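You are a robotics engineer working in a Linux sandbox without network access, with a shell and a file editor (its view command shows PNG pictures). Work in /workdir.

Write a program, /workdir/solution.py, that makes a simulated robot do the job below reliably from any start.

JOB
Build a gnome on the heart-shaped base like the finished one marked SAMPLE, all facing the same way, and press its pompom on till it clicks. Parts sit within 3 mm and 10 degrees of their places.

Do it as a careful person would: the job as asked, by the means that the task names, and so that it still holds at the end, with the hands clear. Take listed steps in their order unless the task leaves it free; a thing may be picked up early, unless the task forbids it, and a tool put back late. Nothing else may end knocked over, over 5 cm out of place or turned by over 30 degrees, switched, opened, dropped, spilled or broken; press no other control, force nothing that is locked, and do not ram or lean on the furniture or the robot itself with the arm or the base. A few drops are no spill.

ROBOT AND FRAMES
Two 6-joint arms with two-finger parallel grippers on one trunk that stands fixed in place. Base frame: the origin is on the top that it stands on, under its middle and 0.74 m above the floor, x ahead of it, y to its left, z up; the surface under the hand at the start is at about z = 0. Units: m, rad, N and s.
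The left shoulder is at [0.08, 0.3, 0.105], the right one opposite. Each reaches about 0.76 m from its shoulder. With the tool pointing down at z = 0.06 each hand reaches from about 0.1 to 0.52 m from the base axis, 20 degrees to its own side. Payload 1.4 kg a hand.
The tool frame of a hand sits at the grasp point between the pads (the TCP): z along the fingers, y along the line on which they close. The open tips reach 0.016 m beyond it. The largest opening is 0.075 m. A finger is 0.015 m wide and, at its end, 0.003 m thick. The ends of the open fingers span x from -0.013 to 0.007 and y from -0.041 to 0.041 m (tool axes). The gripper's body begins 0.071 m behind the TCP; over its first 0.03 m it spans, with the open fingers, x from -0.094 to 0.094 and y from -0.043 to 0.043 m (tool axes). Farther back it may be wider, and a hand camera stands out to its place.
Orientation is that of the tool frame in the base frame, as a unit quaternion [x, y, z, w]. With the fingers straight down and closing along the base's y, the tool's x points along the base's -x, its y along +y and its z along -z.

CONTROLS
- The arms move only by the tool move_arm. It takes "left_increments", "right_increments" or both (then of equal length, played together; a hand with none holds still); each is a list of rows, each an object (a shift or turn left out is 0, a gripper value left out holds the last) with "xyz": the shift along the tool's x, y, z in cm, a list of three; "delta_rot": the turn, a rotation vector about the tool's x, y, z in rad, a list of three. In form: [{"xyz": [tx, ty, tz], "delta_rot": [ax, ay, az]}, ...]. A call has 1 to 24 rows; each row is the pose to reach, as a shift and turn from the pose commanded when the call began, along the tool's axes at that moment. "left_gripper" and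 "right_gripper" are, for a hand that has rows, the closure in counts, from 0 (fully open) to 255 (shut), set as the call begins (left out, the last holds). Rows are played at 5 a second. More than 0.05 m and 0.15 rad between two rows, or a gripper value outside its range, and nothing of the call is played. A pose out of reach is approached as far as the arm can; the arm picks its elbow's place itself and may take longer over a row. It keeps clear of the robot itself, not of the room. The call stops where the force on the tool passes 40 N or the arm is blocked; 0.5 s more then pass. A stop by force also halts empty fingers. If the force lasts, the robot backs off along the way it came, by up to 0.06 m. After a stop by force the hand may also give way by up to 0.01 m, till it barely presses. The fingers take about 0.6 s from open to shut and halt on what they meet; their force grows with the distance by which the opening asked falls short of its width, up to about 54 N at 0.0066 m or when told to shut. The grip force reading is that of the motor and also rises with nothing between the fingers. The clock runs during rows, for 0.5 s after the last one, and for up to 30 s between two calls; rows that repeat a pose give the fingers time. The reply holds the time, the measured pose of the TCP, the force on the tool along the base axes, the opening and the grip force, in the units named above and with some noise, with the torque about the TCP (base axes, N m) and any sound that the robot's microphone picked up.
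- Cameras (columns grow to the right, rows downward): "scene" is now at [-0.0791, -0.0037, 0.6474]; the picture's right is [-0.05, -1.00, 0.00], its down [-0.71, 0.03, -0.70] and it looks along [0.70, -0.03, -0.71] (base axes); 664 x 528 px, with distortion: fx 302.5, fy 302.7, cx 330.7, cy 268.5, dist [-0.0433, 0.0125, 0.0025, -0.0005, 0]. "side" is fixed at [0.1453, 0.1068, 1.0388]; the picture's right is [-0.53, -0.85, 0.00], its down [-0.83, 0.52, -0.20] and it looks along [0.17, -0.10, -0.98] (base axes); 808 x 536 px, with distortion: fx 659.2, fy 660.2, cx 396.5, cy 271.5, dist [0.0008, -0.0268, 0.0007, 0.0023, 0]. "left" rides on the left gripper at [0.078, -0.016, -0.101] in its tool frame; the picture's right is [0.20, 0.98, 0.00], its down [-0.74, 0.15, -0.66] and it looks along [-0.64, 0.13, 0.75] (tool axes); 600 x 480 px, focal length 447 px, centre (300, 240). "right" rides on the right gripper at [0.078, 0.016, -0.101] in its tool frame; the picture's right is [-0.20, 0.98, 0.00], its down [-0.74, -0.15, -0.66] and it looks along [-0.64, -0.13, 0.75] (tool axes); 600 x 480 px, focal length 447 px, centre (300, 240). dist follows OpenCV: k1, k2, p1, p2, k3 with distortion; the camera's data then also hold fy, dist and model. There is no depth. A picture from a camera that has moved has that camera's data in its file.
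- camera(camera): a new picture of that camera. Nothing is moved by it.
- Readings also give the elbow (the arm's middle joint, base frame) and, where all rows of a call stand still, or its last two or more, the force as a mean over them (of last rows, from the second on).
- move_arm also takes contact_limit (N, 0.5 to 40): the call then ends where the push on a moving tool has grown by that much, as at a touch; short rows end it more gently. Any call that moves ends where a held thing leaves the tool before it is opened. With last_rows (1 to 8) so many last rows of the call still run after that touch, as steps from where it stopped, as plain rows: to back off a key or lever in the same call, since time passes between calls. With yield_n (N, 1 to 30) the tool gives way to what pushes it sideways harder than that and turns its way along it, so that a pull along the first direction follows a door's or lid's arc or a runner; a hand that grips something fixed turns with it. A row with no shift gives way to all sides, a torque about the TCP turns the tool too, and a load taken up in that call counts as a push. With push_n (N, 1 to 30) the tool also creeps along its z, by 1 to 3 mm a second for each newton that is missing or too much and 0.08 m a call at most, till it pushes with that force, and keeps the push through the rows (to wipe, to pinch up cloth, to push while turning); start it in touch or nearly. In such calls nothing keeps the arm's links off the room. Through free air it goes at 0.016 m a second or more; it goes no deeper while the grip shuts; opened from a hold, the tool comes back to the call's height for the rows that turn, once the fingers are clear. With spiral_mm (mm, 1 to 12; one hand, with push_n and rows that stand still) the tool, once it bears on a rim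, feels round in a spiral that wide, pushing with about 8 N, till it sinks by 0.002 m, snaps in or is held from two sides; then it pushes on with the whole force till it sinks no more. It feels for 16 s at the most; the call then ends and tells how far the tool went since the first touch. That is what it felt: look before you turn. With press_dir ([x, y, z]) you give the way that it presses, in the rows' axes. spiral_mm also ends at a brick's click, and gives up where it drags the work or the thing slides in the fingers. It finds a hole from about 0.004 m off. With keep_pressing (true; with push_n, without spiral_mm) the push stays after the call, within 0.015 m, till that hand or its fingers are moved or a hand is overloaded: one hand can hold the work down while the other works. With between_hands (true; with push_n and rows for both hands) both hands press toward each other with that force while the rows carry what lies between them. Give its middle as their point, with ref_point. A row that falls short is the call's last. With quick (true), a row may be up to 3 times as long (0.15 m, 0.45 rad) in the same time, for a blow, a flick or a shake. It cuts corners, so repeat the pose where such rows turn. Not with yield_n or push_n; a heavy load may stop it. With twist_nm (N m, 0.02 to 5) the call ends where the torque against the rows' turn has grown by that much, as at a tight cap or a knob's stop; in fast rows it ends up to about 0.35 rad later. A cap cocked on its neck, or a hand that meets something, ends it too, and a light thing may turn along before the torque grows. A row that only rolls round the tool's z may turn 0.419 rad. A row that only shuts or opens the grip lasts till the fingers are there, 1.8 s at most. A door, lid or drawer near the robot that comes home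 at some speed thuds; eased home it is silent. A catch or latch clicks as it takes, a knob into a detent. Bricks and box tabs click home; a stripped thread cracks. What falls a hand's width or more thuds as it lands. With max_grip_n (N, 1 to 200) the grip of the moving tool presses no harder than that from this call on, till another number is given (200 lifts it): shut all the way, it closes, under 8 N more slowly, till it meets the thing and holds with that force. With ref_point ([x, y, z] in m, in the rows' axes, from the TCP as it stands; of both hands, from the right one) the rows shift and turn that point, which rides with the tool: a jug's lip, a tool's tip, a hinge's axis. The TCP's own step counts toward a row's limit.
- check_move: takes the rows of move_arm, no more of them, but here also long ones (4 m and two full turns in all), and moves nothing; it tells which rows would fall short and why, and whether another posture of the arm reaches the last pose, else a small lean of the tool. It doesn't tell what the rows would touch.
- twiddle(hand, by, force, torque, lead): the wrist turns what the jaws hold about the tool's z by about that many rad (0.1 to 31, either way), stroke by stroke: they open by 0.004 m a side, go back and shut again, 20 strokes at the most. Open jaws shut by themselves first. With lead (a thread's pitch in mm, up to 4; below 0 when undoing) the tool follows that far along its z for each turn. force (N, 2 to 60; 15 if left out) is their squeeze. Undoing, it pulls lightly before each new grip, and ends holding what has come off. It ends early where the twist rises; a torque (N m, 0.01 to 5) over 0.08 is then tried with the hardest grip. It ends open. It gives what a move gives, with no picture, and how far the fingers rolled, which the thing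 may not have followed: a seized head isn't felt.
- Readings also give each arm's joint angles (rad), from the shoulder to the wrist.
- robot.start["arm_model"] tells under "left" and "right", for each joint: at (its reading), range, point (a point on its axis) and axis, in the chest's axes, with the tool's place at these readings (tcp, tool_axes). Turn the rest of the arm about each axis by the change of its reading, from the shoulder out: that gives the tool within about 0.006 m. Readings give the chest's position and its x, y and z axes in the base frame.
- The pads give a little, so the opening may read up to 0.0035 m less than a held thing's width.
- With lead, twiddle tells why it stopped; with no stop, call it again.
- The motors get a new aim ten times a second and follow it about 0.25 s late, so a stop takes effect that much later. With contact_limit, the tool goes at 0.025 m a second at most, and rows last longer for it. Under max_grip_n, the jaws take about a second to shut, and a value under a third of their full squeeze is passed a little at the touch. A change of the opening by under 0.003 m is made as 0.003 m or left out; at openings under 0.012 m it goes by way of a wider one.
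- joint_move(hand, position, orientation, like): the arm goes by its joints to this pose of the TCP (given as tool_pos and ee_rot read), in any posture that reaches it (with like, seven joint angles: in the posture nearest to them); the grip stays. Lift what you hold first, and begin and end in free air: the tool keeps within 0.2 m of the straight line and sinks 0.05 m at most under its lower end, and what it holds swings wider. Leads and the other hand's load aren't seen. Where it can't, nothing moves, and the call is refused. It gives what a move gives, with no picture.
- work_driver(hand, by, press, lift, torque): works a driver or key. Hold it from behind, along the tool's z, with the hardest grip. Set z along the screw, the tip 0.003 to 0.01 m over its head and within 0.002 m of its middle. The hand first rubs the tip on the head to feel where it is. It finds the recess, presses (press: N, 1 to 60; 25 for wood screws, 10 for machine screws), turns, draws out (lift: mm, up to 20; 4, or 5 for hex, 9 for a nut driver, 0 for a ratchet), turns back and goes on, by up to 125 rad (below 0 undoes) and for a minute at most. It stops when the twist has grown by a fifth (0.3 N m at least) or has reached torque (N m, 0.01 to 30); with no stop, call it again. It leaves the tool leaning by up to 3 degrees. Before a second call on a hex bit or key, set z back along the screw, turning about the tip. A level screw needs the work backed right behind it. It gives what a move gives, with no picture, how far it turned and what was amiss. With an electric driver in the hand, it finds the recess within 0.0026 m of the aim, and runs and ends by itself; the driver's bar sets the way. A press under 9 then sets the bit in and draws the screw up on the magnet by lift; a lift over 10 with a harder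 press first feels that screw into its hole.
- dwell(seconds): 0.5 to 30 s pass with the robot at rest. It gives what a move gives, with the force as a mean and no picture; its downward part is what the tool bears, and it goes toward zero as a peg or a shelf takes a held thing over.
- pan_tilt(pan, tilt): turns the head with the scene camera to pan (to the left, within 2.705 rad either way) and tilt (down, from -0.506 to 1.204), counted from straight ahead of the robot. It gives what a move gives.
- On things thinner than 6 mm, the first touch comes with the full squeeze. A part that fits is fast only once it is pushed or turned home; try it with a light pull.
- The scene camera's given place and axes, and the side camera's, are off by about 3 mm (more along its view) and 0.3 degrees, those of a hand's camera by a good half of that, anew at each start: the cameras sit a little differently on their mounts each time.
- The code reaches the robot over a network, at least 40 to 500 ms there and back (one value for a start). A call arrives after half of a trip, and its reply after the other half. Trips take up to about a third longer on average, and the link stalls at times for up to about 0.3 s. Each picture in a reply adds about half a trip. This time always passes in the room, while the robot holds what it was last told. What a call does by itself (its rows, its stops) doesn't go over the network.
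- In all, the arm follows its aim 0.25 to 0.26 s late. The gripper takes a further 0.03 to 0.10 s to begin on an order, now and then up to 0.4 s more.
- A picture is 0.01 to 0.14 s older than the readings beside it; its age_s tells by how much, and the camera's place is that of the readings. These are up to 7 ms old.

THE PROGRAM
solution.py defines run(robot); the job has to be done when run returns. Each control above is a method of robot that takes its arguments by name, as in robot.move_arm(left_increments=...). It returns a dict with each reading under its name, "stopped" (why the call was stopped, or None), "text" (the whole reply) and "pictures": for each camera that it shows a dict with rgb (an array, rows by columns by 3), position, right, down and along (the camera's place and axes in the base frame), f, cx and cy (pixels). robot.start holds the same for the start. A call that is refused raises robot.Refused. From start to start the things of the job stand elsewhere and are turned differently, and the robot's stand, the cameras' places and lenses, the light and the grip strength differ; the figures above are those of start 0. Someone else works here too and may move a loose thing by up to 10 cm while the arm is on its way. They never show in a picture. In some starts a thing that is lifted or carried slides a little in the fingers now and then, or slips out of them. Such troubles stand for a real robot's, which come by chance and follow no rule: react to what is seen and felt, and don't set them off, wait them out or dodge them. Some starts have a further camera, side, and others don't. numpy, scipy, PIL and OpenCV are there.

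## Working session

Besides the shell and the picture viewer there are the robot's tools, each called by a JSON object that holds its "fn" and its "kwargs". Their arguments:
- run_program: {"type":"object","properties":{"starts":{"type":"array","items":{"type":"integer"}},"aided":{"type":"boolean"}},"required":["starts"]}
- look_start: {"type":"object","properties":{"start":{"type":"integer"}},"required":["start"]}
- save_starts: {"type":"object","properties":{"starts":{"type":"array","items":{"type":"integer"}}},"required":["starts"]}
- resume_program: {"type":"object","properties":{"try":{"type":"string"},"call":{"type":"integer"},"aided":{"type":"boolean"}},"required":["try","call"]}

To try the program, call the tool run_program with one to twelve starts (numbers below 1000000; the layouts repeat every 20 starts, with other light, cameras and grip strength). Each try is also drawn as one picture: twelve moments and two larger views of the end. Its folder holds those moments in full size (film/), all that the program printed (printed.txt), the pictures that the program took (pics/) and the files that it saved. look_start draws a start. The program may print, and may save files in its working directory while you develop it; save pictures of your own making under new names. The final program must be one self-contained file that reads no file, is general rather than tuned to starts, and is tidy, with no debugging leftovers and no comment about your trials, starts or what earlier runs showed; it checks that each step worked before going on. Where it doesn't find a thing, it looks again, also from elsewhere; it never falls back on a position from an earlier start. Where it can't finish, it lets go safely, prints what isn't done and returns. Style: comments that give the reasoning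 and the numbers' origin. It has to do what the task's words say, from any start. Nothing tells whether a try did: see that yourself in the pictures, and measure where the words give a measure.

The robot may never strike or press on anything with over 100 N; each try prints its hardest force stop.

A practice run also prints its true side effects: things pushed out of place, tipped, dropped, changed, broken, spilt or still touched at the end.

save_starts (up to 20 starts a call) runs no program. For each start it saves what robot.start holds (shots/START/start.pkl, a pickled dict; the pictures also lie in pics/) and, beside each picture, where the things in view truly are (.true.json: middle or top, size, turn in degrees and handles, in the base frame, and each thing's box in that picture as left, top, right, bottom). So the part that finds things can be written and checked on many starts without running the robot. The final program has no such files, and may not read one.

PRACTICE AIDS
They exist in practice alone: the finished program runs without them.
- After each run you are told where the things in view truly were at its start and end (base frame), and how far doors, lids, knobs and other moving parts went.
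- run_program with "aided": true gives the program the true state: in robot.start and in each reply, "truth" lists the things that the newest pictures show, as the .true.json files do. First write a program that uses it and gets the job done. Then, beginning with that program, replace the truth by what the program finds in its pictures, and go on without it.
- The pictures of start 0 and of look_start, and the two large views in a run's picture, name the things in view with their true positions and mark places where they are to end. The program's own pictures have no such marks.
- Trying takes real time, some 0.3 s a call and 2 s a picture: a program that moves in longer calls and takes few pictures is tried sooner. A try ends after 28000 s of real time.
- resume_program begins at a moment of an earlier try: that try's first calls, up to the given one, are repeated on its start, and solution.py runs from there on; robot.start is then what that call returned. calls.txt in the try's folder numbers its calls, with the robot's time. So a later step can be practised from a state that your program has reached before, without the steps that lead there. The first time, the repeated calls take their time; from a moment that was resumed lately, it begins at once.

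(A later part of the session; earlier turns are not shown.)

{"fn": "run_program", "kwargs": {"starts": [87,60,89,91], "aided": true}}

```text
start 87: the program ran to its end; ended at 1559 s after 671 calls; force stops 0; side effects: none; picture: runs/072_start87/film.png
truly, at the start (base frame, m): gnome base middle [0.305, -0.038, 0.064], turned -158.0 degrees; gnome shoe block middle [0.247, 0.255, 0.023], turned -90.0 degrees; gnome body middle [0.345, 0.165, 0.043], turned -90.0 degrees; gnome beard middle [0.345, 0.255, 0.052], turned -90.0 degrees; gnome nose middle [0.13, -0.036, 0.013], turned -146.0 degrees; gnome hat middle [0.342, -0.411, 0.075], turned -58.0 degrees; heart stake middle [0.306, -0.316, 0.054], turned -58.0 degrees; pink pompom middle [0.217, -0.4, 0.04], turned -58.0 degrees; hat board middle [0.266, -0.393, 0.014], turned -58.0 degrees; beard board middle [0.295, 0.21, 0.041], turned -90.0 degrees; sample gnome middle [0.557, -0.306, 0.121], turned -88.0 degrees
truly, at the end (base frame, m): gnome base middle [0.294, -0.049, 0.064], turned -89.0 degrees; gnome shoe block middle [0.299, -0.036, 0.028], turned -88.0 degrees; gnome body middle [0.312, -0.035, 0.064], turned -89.0 degrees; gnome beard middle [0.302, -0.035, 0.074], turned -90.0 degrees; gnome nose middle [0.278, -0.035, 0.105], turned 165.0 degrees; gnome hat middle [0.312, -0.036, 0.15], turned -89.0 degrees; heart stake middle [0.324, -0.101, 0.058], turned -89.0 degrees; pink pompom middle [0.312, -0.036, 0.2], turned 45.0 degrees; hat board middle [0.266, -0.393, 0.014], turned -58.0 degrees; beard board middle [0.294, 0.21, 0.041], turned -90.0 degrees; sample gnome middle [0.557, -0.306, 0.121], turned -88.0 degrees
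 64  143 TROUBLE slid
139  424 TROUBLE slid
173  498 TROUBLE slid
219  590 TROUBLE slid
225  607 !! stopped in row 5 (right hand): the held thing left the tool; the commanded pose is now the measured one 
225  607 TROUBLE the right arm was stopped: stopped in row 5 (right hand): the held thing left the tool; the commanded pose is now the measured one
283  742 TROUBLE slid
462 1175 TROUBLE slid
491 1237 TROUBLE slid
524 1301 TROUBLE slid
570 1386 TROUBLE slid
671 1559 == END None

start 60: the program ran to its end; ended at 365 s after 184 calls; force stops 0; side effects: none; picture: runs/072_start60/film.png
truly, at the start (base frame, m): gnome base middle [0.349, -0.103, 0.064], turned 28.0 degrees; gnome shoe block middle [0.297, 0.305, 0.023], turned -90.0 degrees; gnome body middle [0.395, 0.215, 0.043], turned -90.0 degrees; gnome beard middle [0.395, 0.305, 0.052], turned -90.0 degrees; gnome nose middle [0.325, 0.122, 0.013], turned 130.0 degrees; gnome hat middle [0.391, -0.445, 0.075], turned -91.0 degrees; heart stake middle [0.412, -0.345, 0.054], turned -91.0 degrees; pink pompom middle [0.292, -0.369, 0.04], turned -91.0 degrees; beard board middle [0.345, 0.26, 0.041], turned -90.0 degrees; hat board middle [0.337, -0.39, 0.014], turned -91.0 degrees; sample gnome middle [0.599, -0.162, 0.121], turned -103.0 degrees
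truly, at the end (base frame, m): gnome base middle [0.169, 0.054, 0.064], turned -16.0 degrees; gnome shoe block middle [0.158, 0.063, 0.028], turned -11.0 degrees; gnome body middle [0.395, 0.215, 0.043], turned -90.0 degrees; gnome beard middle [0.395, 0.305, 0.052], turned -90.0 degrees; gnome nose middle [0.325, 0.122, 0.013], turned 130.0 degrees; gnome hat middle [0.391, -0.445, 0.075], turned -91.0 degrees; heart stake middle [0.412, -0.345, 0.054], turned -91.0 degrees; pink pompom middle [0.292, -0.369, 0.04], turned -91.0 degrees; hat board middle [0.337, -0.39, 0.014], turned -91.0 degrees; beard board middle [0.345, 0.26, 0.041], turned -90.0 degrees
 93  221 TROUBLE slid
109  254 TROUBLE the base can't be found
121  268 TROUBLE the base can't be found
132  283 TROUBLE the base can't be found
143  297 TROUBLE the base can't be found
154  311 TROUBLE the base can't be found
165  326 TROUBLE the base can't be found
176  341 TROUBLE the base can't be found
176  341 == END the base can't be found

start 89: the program ran to its end; ended at 1716 s after 743 calls; force stops 0; side effects: none; picture: runs/072_start89/film.png
truly, at the start (base frame, m): gnome base middle [0.305, 0.034, 0.064], turned 105.0 degrees; gnome shoe block middle [0.247, 0.355, 0.023], turned -90.0 degrees; gnome body middle [0.345, 0.265, 0.043], turned -90.0 degrees; gnome beard middle [0.345, 0.355, 0.052], turned -90.0 degrees; gnome nose middle [0.167, -0.036, 0.013], turned 61.0 degrees; gnome hat middle [0.324, -0.337, 0.075], turned -85.0 degrees; heart stake middle [0.334, -0.236, 0.054], turned -85.0 degrees; pink pompom middle [0.218, -0.271, 0.04], turned -85.0 degrees; beard board middle [0.295, 0.31, 0.041], turned -90.0 degrees; hat board middle [0.264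, -0.287, 0.014], turned -85.0 degrees; sample gnome middle [0.571, -0.194, 0.121], turned -104.0 degrees
truly, at the end (base frame, m): gnome base middle [0.3, 0.042, 0.064], turned -104.0 degrees; gnome shoe block middle [0.309, 0.055, 0.028], turned -108.0 degrees; gnome body middle [0.322, 0.051, 0.064], turned -104.0 degrees; gnome beard middle [0.311, 0.054, 0.074], turned -104.0 degrees; gnome nose middle [0.289, 0.059, 0.105], turned 120.0 degrees; gnome hat middle [0.321, 0.051, 0.15], turned -101.0 degrees; heart stake middle [0.317, -0.016, 0.058], turned -104.0 degrees; pink pompom middle [0.321, 0.051, 0.2], turned -59.0 degrees; beard board middle [0.295, 0.31, 0.041], turned -90.0 degrees; hat board middle [0.264, -0.287, 0.014], turned -85.0 degrees; sample gnome middle [0.571, -0.194, 0.121], turned -104.0 degrees
 78  169 !! stopped in row 5 (left hand): the held thing left the tool; the commanded pose is now the measured one 
 78  169 TROUBLE the left arm was stopped: stopped in row 5 (left hand): the held thing left the tool; the commanded pose is now the measured one
140  369 TROUBLE slid
195  615 TROUBLE slid
221  662 TROUBLE slid
265  733 TROUBLE slid
309  846 TROUBLE neither hand's camera shows the base
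343  899 TROUBLE slid
538 1358 TROUBLE slid
565 1410 TROUBLE slid
593 1465 TROUBLE slid
643 1549 TROUBLE slid
743 1716 == END None

start 91: the program ran to its end; ended at 523 s after 256 calls; force stops 0; side effects: none; picture: runs/072_start91/film.png
truly, at the start (base frame, m): gnome base middle [0.319, -0.017, 0.064], turned -126.0 degrees; gnome shoe block middle [0.297, 0.305, 0.023], turned -90.0 degrees; gnome body middle [0.395, 0.215, 0.043], turned -90.0 degrees; gnome beard middle [0.395, 0.305, 0.052], turned -90.0 degrees; gnome nose middle [0.29, 0.215, 0.02], turned -90.0 degrees; gnome hat middle [0.377, -0.471, 0.075], turned -100.0 degrees; heart stake middle [0.413, -0.376, 0.054], turned -100.0 degrees; pink pompom middle [0.291, -0.379, 0.04], turned -100.0 degrees; beard board middle [0.345, 0.26, 0.041], turned -90.0 degrees; hat board middle [0.332, -0.407, 0.014], turned -100.0 degrees; sample gnome middle [0.57, -0.234, 0.121], turned -99.0 degrees
truly, at the end (base frame, m): gnome base middle [0.141, -0.065, 0.064], turned -112.0 degrees; gnome shoe block middle [0.152, -0.054, 0.028], turned -114.0 degrees; gnome body middle [0.163, -0.058, 0.064], turned -112.0 degrees; gnome beard middle [0.395, 0.305, 0.052], turned -90.0 degrees; gnome nose middle [0.29, 0.215, 0.02], turned -90.0 degrees; gnome hat middle [0.239, -0.611, 0.075], turned -76.0 degrees; heart stake middle [0.233, -0.509, 0.054], turned -76.0 degrees; pink pompom middle [0.124, -0.563, 0.04], turned -76.0 degrees; hat board middle [0.173, -0.571, 0.014], turned -76.0 degrees; beard board middle [0.345, 0.26, 0.041], turned -90.0 degrees; sample gnome middle [0.571, -0.234, 0.121], turned -99.0 degrees
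 47   88 TROUBLE slid
104  220 TROUBLE slid
135  289 TROUBLE slid
181  375 TROUBLE slid
197  407 TROUBLE the base can't be found
208  421 TROUBLE the base can't be found
219  436 TROUBLE the base can't be found
230  450 TROUBLE the base can't be found
242  483 TROUBLE the left arm can't reach its aim
242  483 == END the left arm can't reach its aim
```

```bash
cd /workdir && cp bak/final_067.py solution.py && md5sum solution.py && ls src dev bak | head -120 && wc -l src/*.py && cat dev/s_slide.py
```

```text
557bf0a2b85260c3f679b3b20f13a9b8  solution.py
bak:
final_063.py
final_065.py
final_067.py
src028
src035
src037
src038
src045
src048
src049
src053
src055
src057
src061
src065
src067

dev:
a1.py
a2.py
a3.py
a4.py
a5.py
a6.py
a7.py
bd.pkl
bd2.pkl
c1.py
c2.py
c3.py
c4.py
c5.py
c6.py
c7.py
cal.pkl
cams.pkl
crop.py
cs.py
dr.py
e1.py
e10.py
e11.py
e2.py
e3.py
e4.py
e5.py
e6.py
e7.py
e8.py
e9.py
ev.sh
final.py
first.py
ho0.pkl
ho1.pkl
ho2.pkl
hook.py
kin0.py
lag.pkl
lagdata.py
lg.sh
lib0.py
lies.pkl
m1.py
m2.py
meas065.py
meas067.py
mk.py
mont.py
mv.py
mvs.py
off.py
ov.py
p.py
par_left.pkl
par_right.pkl
r1.py
reach.py
recall.py
refit.py
rp.py
s_a.py
s_big.py
s_drop.py
s_lean.py
s_lean2.py
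s_lean3.py
s_on.py
s_probe.py
s_slide.py
s_swing.py
shape.py
shape2.py
sheet.py
slides.py
sm.py
t1.py
t10.py
t11.py
t12.py
t13.py
t14.py
t15.py
t16.py
t17.py
t18.py
t19.py
t2.py
t20.py
t21.py
t22.py
t23.py
t24.py
t25.py
t26.py
t27.py
t28.py
t29.py
t3.py
    13 src/00_header.py
   137 src/10_geometry.py
    86 src/20_kinematics.py
   108 src/30_solids.py
   114 src/40_models.py
   219 src/50_edges.py
   321 src/55_belief.py
   164 src/60_search.py
   112 src/65_fallen.py
   140 src/70_room.py
   230 src/75_arms.py
   326 src/80_plans.py
   175 src/82_regrip.py
   263 src/84_lookout.py
   394 src/85_builder.py
    14 src/90_run.py
  2816 total
# emulate a slip that the jaws catch again: regrip higher without telling the belief; ROUNDS per part, at the lift or in mid-carry
ROUNDS={'body':[(0.033,0),(0.033,1)],'hat':[(0.05,0),(0.012,0),(0.04,1)]}
_pick=Builder.pick
def pick(b,name,plan):
    B,A,hand=b.belief,b.arms,plan.hand
    if not ROUNDS.get(name) or name in B.fallen: return _pick(b,name,plan)
    d,far=ROUNDS[name].pop(0); b.take(name,plan); w=B.opening[hand]
    A.open(hand,B.width(hand)+0.006); A.rise(hand,d,0.006); A.shut(hand,GRIP_FORCE); A.rise(hand,0.005)
    if far:
        A.rise(hand,0.05); T=B.pose(hand); A.glide(hand,shifted(T,np.r_[0.3*(B.pose('base')[:2,3]-T[:2,3]),0.04]))
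    OLD[0]=B.local[name].copy(); say('== SLID',name,hand,d*1000,'far'*far,'w %.1f -> %.1f'%(w*1000,B.opening[hand]*1000))
    raise Trouble('slid')
OLD=[None]
Builder.pick=pick
def a_fih(b,r,hand):
    B=b.belief; n=B.held(hand); logged(b,hand); LOOKS[-1]['before']=zlib.compress(BEFORE[0]); e=twist_to(B.local[n],OLD[0]) if OLD[0] is not None else np.zeros(6); R=B.pose(hand)[:3,:3]
    say('== IN HAND',n not in b.lost,R@e[:3]*1000,R@e[3:]/DEG,versus(b,n)); seen(B)
wrapm(Builder,'find_in_hand',b_look,a_fih)
wrapm(Builder,'put_back',after=lambda b,r,h:say('== PUT BACK, held now',b.belief.held(h)))
# and a slip while threaded: the part falls down the post and the jaws close on the post
THREADED={'shoes','body','beard','hat'}
_enter=Builder.enter
def enter(b,name,hand,place):
    _enter(b,name,hand,place); B,A=b.belief,b.arms
    if name in THREADED:
        THREADED.discard(name); low=dict(shoes=0.05,body=0.045,beard=0.02,hat=0.01)[name]
        A.glide(hand,place(HANDLING[name].entry-low)@inv(B.local[name]),0.006,free=False)
        w=B.opening[hand]; A.open(hand,w+0.012); A.shut(hand,GRIP_FORCE); OLD[0]=B.local[name].copy()
        say('== SLID on post',name,'w %.1f -> %.1f'%(w*1000,B.opening[hand]*1000)); raise Trouble('slid')
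Builder.enter=enter
```

```bash
cd /workdir && ls runs | tail -20 && cat dev/ev.sh
```

```text
067_start241
067_start242
067_start243
067_start244
067_start245
067_start246
067_start247
067_start248
067_start249
068_start240
069_start240
070_start243
071_start60
071_start82
071_start86
071_start87
072_start60
072_start87
072_start89
072_start91
#!/bin/bash
# ev.sh run [from] : events
for d in runs/$1*; do echo "# $d"; awk -v a=${2:-0} '$1>=a' $d/log.txt | grep '==\|TROUBLE\|!! stop\|Traceback\|MISSING' | grep -v 'CKPT insert\|CKPT fetch' | sed 's/== //; s/  */ /g; s/\[ /[/g; s/rightF:[^ ]* //;s/leftF:[^ ]* //' | cut -c1-${W:-130}; done
```

```bash
cd /workdir && W=170 dev/ev.sh 072_start60 60; echo; W=170 dev/ev.sh 072_start91 150; cat runs/072_start60/printed.txt | tail; cat runs/072_start91/printed.txt | tail
```

```text
# runs/072_start60
 93 221 SLID on post shoes w 40.7 -> 11.0
 93 221 TROUBLE slid
 95 223 IN HAND True [-1.2 -0.0 -58.5] [-0.4 0.9 0.7] at [364 -92 29] tilt 0 yaw -102 true [358 -91 28] tilt 0
109 254 TROUBLE the base can't be found
111 257 IN HAND True [-12.8 11.4 -58.5] [1.3 -3.3 8.1] at [223 -424 138] tilt 19 yaw -141 true [215 -423 142] tilt 20
121 268 TROUBLE the base can't be found
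132 283 TROUBLE the base can't be found
143 297 TROUBLE the base can't be found
154 311 TROUBLE the base can't be found
165 326 TROUBLE the base can't be found
176 341 TROUBLE the base can't be found
176 341 END the base can't be found
177 344 lay down right

# runs/072_start91
181 375 SLID on post body w 53.4 -> 11.6
181 375 TROUBLE slid
183 378 IN HAND True [-0.7 -0.4 -50.5] [-0.1 0.5 3.5] at [339 -10 64] tilt 0 yaw -97 true [342 -8 64] tilt 0
183 378 PUT BACK, held now body
197 407 TROUBLE the base can't be found
208 421 TROUBLE the base can't be found
219 436 TROUBLE the base can't be found
230 450 TROUBLE the base can't be found
232 454 IN HAND True [-8.1 5.3 -49.3] [-3.3 -6.2 3.6] at [227 -431 154] tilt 9 yaw 174 true [234 -429 153] tilt 8
232 454 PUT BACK, held now body
238 464 CKPT handover body
238 464 hand over body left cost 0.0 w 55 az -120 pitch 162 (world pitch 171) turn None
242 483 !! stop ['left hand out of reach, approached as far as the arm can: row 6 (row 6: joint 4 at its end (1 is at the shoulder); short by 0.01 m and 0.07 rad)']
242 483 TROUBLE the left arm can't reach its aim
242 483 END the left arm can't reach its aim
249 503 lay down right
 93  221 TROUBLE slid
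109  254 TROUBLE the base can't be found
121  268 TROUBLE the base can't be found
132  283 TROUBLE the base can't be found
143  297 TROUBLE the base can't be found
154  311 TROUBLE the base can't be found
165  326 TROUBLE the base can't be found
176  341 TROUBLE the base can't be found
176  341 == END the base can't be found
 47   88 TROUBLE slid
104  220 TROUBLE slid
135  289 TROUBLE slid
181  375 TROUBLE slid
197  407 TROUBLE the base can't be found
208  421 TROUBLE the base can't be found
219  436 TROUBLE the base can't be found
230  450 TROUBLE the base can't be found
242  483 TROUBLE the left arm can't reach its aim
242  483 == END the left arm can't reach its aim
```

```bash
cd /workdir && cat src/85_builder.py
```

```text
# ---------------------------------------------------------------- the job

# Newtons. The parts are hard, and two pads at this squeeze bear the 25 N that the pompom may take.
GRIP_FORCE = 40


class Builder(Lookout):
    """Sets the parts in their order. After trouble it withdraws, looks everything over and goes on from there."""

    def __init__(self, robot):
        super().__init__(robot)
        # For a hand that is closing in on something or passing it on, the shift that takes it clear.
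        self.ways_out = {}
        # What each hand's opening read when it took hold, and how often a part has been put straight.
        self.widths, self.straightenings = {}, dict.fromkeys(UNTHREADED, 0)

    def grasp(self, name, plan, stages):
        """Close a hand on a thing, looking again at each stage of the way in."""
        belief, arms, hand = self.belief, self.arms, plan.hand
        self.ways_out[hand] = belief.pose(name)[:3, :3] @ plan.away * LIFT
        for back in stages:
            self.expect(hand, name)
            arms.glide(hand, tool_for(belief, name, plan, back))
        self.expect(hand, name)
        # A small part leaves less of the pads to spare, and so wants 0.6 mm where a large one takes 1.2 mm.
        target, within = tool_for(belief, name, plan), np.clip(plan.grip.width / 0.035, 0.6, 1.2)
        arms.settle(hand, hand, target, np.diag(1 / sigmas(within, 1.5)))
        if norm(twist_to(target, belief.pose(hand))[:3]) > 0.005:
            raise Trouble(f"the {hand} hand can't be brought to the {name}")
        width = self.widths[hand] = arms.shut(hand, GRIP_FORCE)
        # The opening may read up to 3.5 mm short.
        if abs(width - plan.grip.width) > min(0.004, 0.6 * plan.grip.width):
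            self.lost.add(name)
            raise Trouble(f"the {hand} hand closed on {width / MM:.0f} mm, not on the {name}")
        del self.ways_out[hand]
        belief.hang(name, hand)
        belief.loosen(name, sigmas((0.4, 0.8, 0.4), 1))

    def take(self, name, plan):
        """Take hold of a thing where it stands or lies."""
        belief, arms, hand = self.belief, self.arms, plan.hand

        def posture(back):
            return belief.joints_for(hand, tool_for(belief, name, plan, back))

        if Room(belief, OTHER[hand], other_q=posture(LIFT)).clearance([belief.q[OTHER[hand]]])[0] < 0.06:
            arms.park(OTHER[hand])
        if self.watch(hand, [name], put(belief.pose(name), MODELS[name][0].middle), near=posture(LIFT)):
            self.expect(hand, name)
        arms.go(hand, posture(LIFT), plan.opening, [posture(0)])
        self.grasp(name, plan, (HEADROOM, 0.005))

    def release(self, name, hand, parent):
        arms, width = self.arms, self.belief.width(hand)
        self.belief.hang(name, parent)
        if name == "stake" and parent:
            # On its foot of 4 mm it topples at the least jerk. So the grip is eased off,
            # and the jaws then pause close beside it while it stops rocking.
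            arms.shut(hand, 3)
            arms.open(hand, width + 0.0018)
            arms.open(hand, opening_for(width, BESIDE_GNOME), max_grip_n=GRIP_FORCE)
        else:
            arms.open(hand, opening_for(width))
        arms.rise(hand, 0.03)

    def leave_seated(self, name, hand, turn):
        """Let go of a part in its place. That may shift the base, swing the beard or topple the stake."""
        belief, (parent, spot) = self.belief, SEAT[name]
        self.release(name, hand, "base")
        belief.loosen("base", sigmas((1, 1, 0), (0, 0, 1)))
        if name == "nose":
            belief.loosen("beard", sigmas(0, (0, 0, 2)))
        lean = (3, 0.5) if name == "stake" else (0.3, 0.3)
        belief.place(name, parent, offset(spot) @ standing(0, 0, 0, turn), sigmas((0.3, 0.3, 0.2), (*lean, 2)))
        belief.hang(name, "base")
        self.seated.add(name)

    def turn_base(self, yaw):
        """Turn the base by its post, sliding it on the table, as far toward a yaw as there is room for."""
        belief, arms = self.belief, self.arms
        for _ in range(5):
            turn = wrap(yaw - yaw_of(belief.pose("base")))
            plan, shift = plan_base(belief, turn) if abs(turn) > 3 * DEG else (None, None)
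            if plan is None:
                return
            self.take("base", plan)
            hand, start, grip = plan.hand, belief.pose("base"), inv(belief.local["base"])
            # Drawn up by 6 mm, the soft arm takes most of the base's weight, so that it slides and doesn't tip.
            poses = sweep_of(shifted(start, 0.006 * UP), shift, plan.turn, 3 + int(abs(plan.turn) / 0.08))
            arms.follow(hand, [T @ grip for T in [poses[0], *poses]], free=False)
            self.look(hand, "base")
            level_pose = standing(*belief.pose("base")[:2, 3], -MM, yaw_of(start) + plan.turn)
            arms.glide(hand, level_pose @ inv(belief.local["base"]), 0.003, free=False)
            self.release("base", hand, None)
            belief.stand("base", 0, sigmas((1.5, 1.5, 0.2), (0.05, 0.05, 1)))
            self.expect(hand, "base")

    def pick(self, name, plan):
        belief = self.belief
        self.take(name, plan)
        # A part that is stuck on its way down has to come right off again.
        miss = twist_to(belief.pose(name), seat_of(belief, name))
        stuck = HANDLING[name].entry + HEADROOM - miss[2] if norm(miss[:2]) < 0.008 else 0
        self.arms.rise(plan.hand, max(LIFT, stuck))
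        self.expect(plan.hand, name)

    def hand_over(self, name, plan):
        belief, arms, giver = self.belief, self.arms, OTHER[plan.hand]
        arms.meet(giver, plan.meeting, inv(belief.pose(giver)) @ tool_for(belief, name, plan, RUN_IN), plan.opening)
        self.expect(giver, name)
        self.ways_out[giver] = np.zeros(3)
        self.grasp(name, plan, (LIFT, HEADROOM, 0.008))
        self.ways_out[plan.hand], self.ways_out[giver] = np.zeros(3), -RUN_IN * belief.pose(giver)[:3, 2]
        arms.open(giver, opening_for(belief.width(giver), SNUG))
        arms.shift(giver, self.ways_out[giver])
        self.ways_out.clear()
        self.expect(plan.hand, name)
        arms.park(giver)

    def fetch(self, name):
        """Get a part into a hand by a grip that can set it, and give the plan for that."""
        belief = self.belief
        for _ in range(7):
            holder, plan = belief.root(name), plan_for(belief, name)
            # These two have their holes underneath, out of sight, so after a fall those are looked at last thing.
            if holder and plan and name in belief.fallen & {"hat", "pompom"}:
                belief.suspect(name)
            if holder and name in belief.spins:
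                self.examine(name)
                plan = plan_for(belief, name)
            if holder and plan:
                return plan
            plan = plan or plan_regrip(belief, name)
            if plan is None:
                break
            if holder:
                self.hand_over(name, plan)
            else:
                self.pick(name, plan)
        # It is laid down if it is held, and found anew; and every posture gets another chance.
        self.lost.add(name)
        belief.barred.clear()
        raise Trouble(f"no grip reaches the {name} and its place")

    def inspect(self, name, hand):
        """Look with both hands' cameras at a part and the thing that takes it."""
        wanted = {name, SEAT[name][0]}
        missing = wanted - self.look(hand, *wanted) - self.look(OTHER[hand], *wanted)
        if missing:
            self.lost |= missing & {name}
            self.unsure |= missing & self.seated
            raise Trouble(f"neither hand's camera shows the {' and the '.join(missing)}")

    def enter(self, name, hand, place):
        """Bring a part's hole over its post, or its peg over its hole, and feel whether it goes in.

        The stroke is made by the shoulder alone: that is nearly upright, and the only line that the arm keeps exactly.
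        """
        belief, arms = self.belief, self.arms
        entry, play, _ = HANDLING[name]

        def sunk():
            return twist_to(place(entry), belief.pose(name))[2]

        # After a failure it is tried round about, in case the pictures mislead a little.
        for aside in np.vstack([[0, 0], [0, 0], circle(0.6, corners=6)[[0, 3, 1, 4, 2, 5]], circle(1.2, corners=6)]):
            for again in range(5):
                stroke = belief.joint_effects(hand, name)[:, 1]
                gauge = np.diag(1 / np.r_[0.5 * np.array(play), sigmas(2, 1.3)[2:]]) @ both(place(0)[:3, :3].T)
                gauge[:2, 2] -= gauge[:2, :2] @ stroke[:2] / stroke[2]
                hover = nudged(place(entry) @ pose(p=[*(aside * play), 0]), stroke / stroke[2] * 0.004)
                if again and abs(gauge @ twist_to(hover, belief.pose(name))).max() < 1.3:
                    break
                arms.settle(hand, name, hover, gauge)
                self.inspect(name, hand)
            if abs(gauge @ twist_to(hover, belief.pose(name))).max() > 6:
                raise Trouble(f"the {name} can't be brought over its place")
            start = belief.q[hand]
            # Where it lands on the rim instead, the millimetres too many press with some 0.6 N each.
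            for depth in (0.0055, 0.009):
                if sunk() < 0.003:
                    arms.nudge(hand, (sunk() - depth) / stroke[2] * np.eye(6)[1], free=False)
            belief.loosen("base", sigmas((0.2, 0.2, 0), (0, 0, 0.2)))
            belief.loosen(name, sigmas(0.1, 0.2))
            self.inspect(name, hand)
            if sunk() > 0.002:
                return
            arms.nudge(hand, (start - belief.q[hand]) * np.eye(6)[1])
        if name in ROUND:
            belief.suspect(name)
        raise Trouble(f"the {name} doesn't go in")

    def insert(self, name, plan):
        """Set a held part in its place, while the other hand's camera watches from the side."""
        belief, arms, hand, entry = self.belief, self.arms, plan.hand, HANDLING[name].entry

        def place(height):
            return shifted(seat_of(belief, name, plan.turn), height * UP)

        def tool(height):
            return place(height) @ inv(belief.local[name])

        def miss(height):
            return twist_to(belief.pose(name), place(height))

        low, arms.clicked = belief.joints_for(hand, tool(0)), False
        arms.go(hand, belief.joints_for(hand, tool(entry + HEADROOM)), then=[low])
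        hovering = belief.supposing(postures={hand: belief.joints_for(hand, tool(entry))})
        own_eye = hovering.pose(hand + " camera")[:3, 3]
        if not self.watch(OTHER[hand], [name, SEAT[name][0]], place(entry)[:3, 3], [own_eye], [low]):
            belief.barred.append((hand, low))
            raise Trouble(f"the {OTHER[hand]} hand can't watch the {name} being set")
        self.inspect(name, hand)
        arms.glide(hand, tool(entry + 0.007), 0.006)
        self.inspect(name, hand)
        self.enter(name, hand, place)
        drop = lowest_release(Room(belief, hand, touching=[name], loaded=False), tool(0), entry) or 0
        while miss(drop)[2] > 0.002:
            before = miss(drop)[2]
            arms.glide(hand, tool(drop + max(0, before - 0.025)), 0.006, free=before > 0.025)
            if before - miss(drop)[2] < min(0.5 * before, 0.008):
                break
        belief.loosen("base", sigmas((1, 1, 0), (0, 0, 1)))
        self.inspect(name, hand)
        if name == "pompom":
            self.press(hand)
        self.leave_seated(name, hand, plan.turn)
        self.inspect(name, hand)
        if name != "pompom" and not self.sits(name):
            self.seated.remove(name)
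            raise Trouble(f"the {name} hasn't gone home")

    def press(self, hand):
        """Press the pompom on, harder step by step, till it clicks. Such a fit takes 5 to 25 N."""
        arms, start = self.arms, self.belief.q[hand]
        for force in range(4, 36, 3):
            if not arms.clicked:
                arms.bear(hand, "pompom", start, force)
        arms.bear(hand, "pompom", start, 0)
        if not arms.clicked:
            raise Trouble("the pompom doesn't click")

    def straighten(self):
        """Put right what the play of a fit has let stray, without taking the part out.

        The stake can topple by 4 degrees in its slot, and the beard can swing the nose by 5 degrees round the post.
        Either takes the part's middle 3 mm out of place, so from 1.7 mm on it is gripped and moved back.
        """
        belief = self.belief
        for name in sorted(UNTHREADED & self.seated):
            while astray(belief, name) > 1.7 * MM and self.straightenings[name] < 5:
                plan = None if any(belief.held(hand) for hand in SIDE) else plan_straightening(belief, name)
                if plan is None:
                    break
                self.straightenings[name] += 1
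                self.take(name, plan)
                self.seated.remove(name)
                self.arms.glide(plan.hand, home_of(belief, name) @ inv(belief.local[name]), 0.003, free=False)
                if name == "nose":
                    belief.local["beard"] = offset(SEAT["beard"][1])
                self.leave_seated(name, plan.hand, 0)
                self.unsure.add(name)
                self.look(plan.hand, name)
                self.review()
                if name not in self.seated:
                    raise Trouble(f"the {name} has left its place")

    def lay_down(self, hand):
        """Let go of a part just over a free spot of the table."""
        name, T = self.belief.held(hand), free_spot(self.belief, hand)
        self.arms.go(hand, self.belief.joints_for(hand, shifted(T, LIFT * UP)))
        self.arms.glide(hand, T, free=False)
        self.release(name, hand, None)
        self.lost.add(name)

    def put_back(self, hand):
        """Stand a part in its stock again, if the hand can as it holds it, so that it may be taken anew."""
        belief, arms, name = self.belief, self.arms, self.belief.held(hand)
        board, spot = STOCK[name]

        def tool():
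            return belief.pose(board) @ offset(spot) @ inv(belief.local[name])

        if norm(twist_to(tool(), belief.pose(hand))[:3]) > HEADROOM:
            postures = column(belief, hand, tool(), (0, HEADROOM))
            if not postures or Room(belief, hand, loaded=False).clearance(postures).min() < 0.002:
                return
            arms.rise(hand, headroom(belief, hand), 0.015)
            arms.go(hand, postures[1])
            self.expect(hand, name)
        arms.glide(hand, tool(), 0.006, free=False)
        self.release(name, hand, board)
        belief.place(name, board, offset(spot), NUDGE)
        self.unsure.add(name)

    def check_hold(self, hand):
        """Feel whether a part is still held as it was taken, and if not, deal with its slip."""
        belief, name = self.belief, self.belief.held(hand)
        before, width = self.widths[hand], self.arms.shut(hand, GRIP_FORCE)
        # Jaws that have lost a part may have closed on the 9 mm post instead of on nothing.
        if width < min(0.011, before / 2):
            belief.remove(name)
            self.lost.add(name)
            # It may have upset other parts in its fall.
            self.unsure |= set(SEAT) - (self.seated - UNTHREADED)
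        elif abs(width - before) > 0.002:
            # Body and hat taper, so the jaws may catch them again as they slip, but only near their tops.
            self.widths[hand] = width
            self.find_in_hand(hand)
            if name in {"body", "hat"} - self.lost and not self.ways_out:
                self.put_back(hand)

    def withdraw(self):
        """After trouble: keep a part that is still held, let go of all else, and go back out and up."""
        belief, arms, passing = self.belief, self.arms, len(self.ways_out) > 1
        for hand in SIDE:
            name = belief.held(hand)
            if name == "base":
                belief.hang(name, None)
                belief.stand(name, 0, NUDGE)
            elif name == "pompom" and arms.clicked:
                belief.hang(name, "base")
                self.seated.add(name)
            elif name:
                self.check_hold(hand)
            if not belief.held(hand) and belief.opening[hand] < 0.07:
                arms.open(hand, opening_for(belief.width(hand), SNUG))
            if hand in self.ways_out:
                arms.shift(hand, self.ways_out.pop(hand))
        # The arm with more room goes first, and so makes room for the other.
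        for hand in sorted(SIDE, key=lambda hand: -Room(belief, hand).clearance([belief.q[hand]])[0]):
            if not (passing or arms.is_parked(hand)):
                arms.rise(hand, headroom(belief, hand), 0.015)
                arms.travel(hand, parked(hand))

    def work(self):
        """Go on with the job from wherever it stands."""
        belief = self.belief
        self.withdraw()
        belief.remove("stray")
        self.survey()
        if not self.acquainted:
            self.acquaint()
        # The survey has found the fixtures anew, and a pompom that has clicked is fast.
        self.lost -= {*FIXTURES, *self.seated & {"pompom"}}
        for hand in SIDE:
            if belief.held(hand) in self.lost:
                self.lay_down(hand)
        self.review()
        for name in SEAT:
            if name not in self.seated and name != "pompom" and not belief.root(name) and self.sits(name):
                belief.hang(name, "base")
                self.seated.add(name)
            if name not in self.seated:
                early = {belief.held(hand) for hand in SIDE} - {None, name}
                if early:
                    self.lost |= early
                    raise Trouble(f"the {name} has to be set before the {' and the '.join(early)}")
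                if "hat" not in self.seated:
                    self.turn_base(best_yaw(belief, name))
                self.straighten()
                self.insert(name, self.fetch(name))
        # The parts that the post doesn't hold are checked once more.
        self.unsure |= UNTHREADED
        self.review()
        loose = {name for name in UNTHREADED if not self.sits(name)}
        self.seated = self.seated - UNTHREADED | UNTHREADED - loose
        if loose:
            raise Trouble(f"the {' and the '.join(loose)} must be set again")
        self.straighten()
        for hand in SIDE:
            self.arms.park(hand)

    def build(self):
        """Work till the gnome is done, or till eight troubles have come with no part gained. Gives the last trouble."""
        troubles = []
        while troubles.count(len(self.seated)) < 8 and len(troubles) < 30:
            try:
                return self.work()
            # Whatever has gone wrong, a refused call too, the cure is the same: withdraw and look again.
            except Exception as trouble:
                troubles.append(len(self.seated))
                last = trouble
        return last

    def leave(self):
        """Lay down what is still held and take the hands away, as far as each of those steps works."""
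        with suppress(Exception):
            self.withdraw()
        for hand in SIDE:
            with suppress(Exception):
                if self.belief.held(hand):
                    self.lay_down(hand)
                self.arms.park(hand)
```

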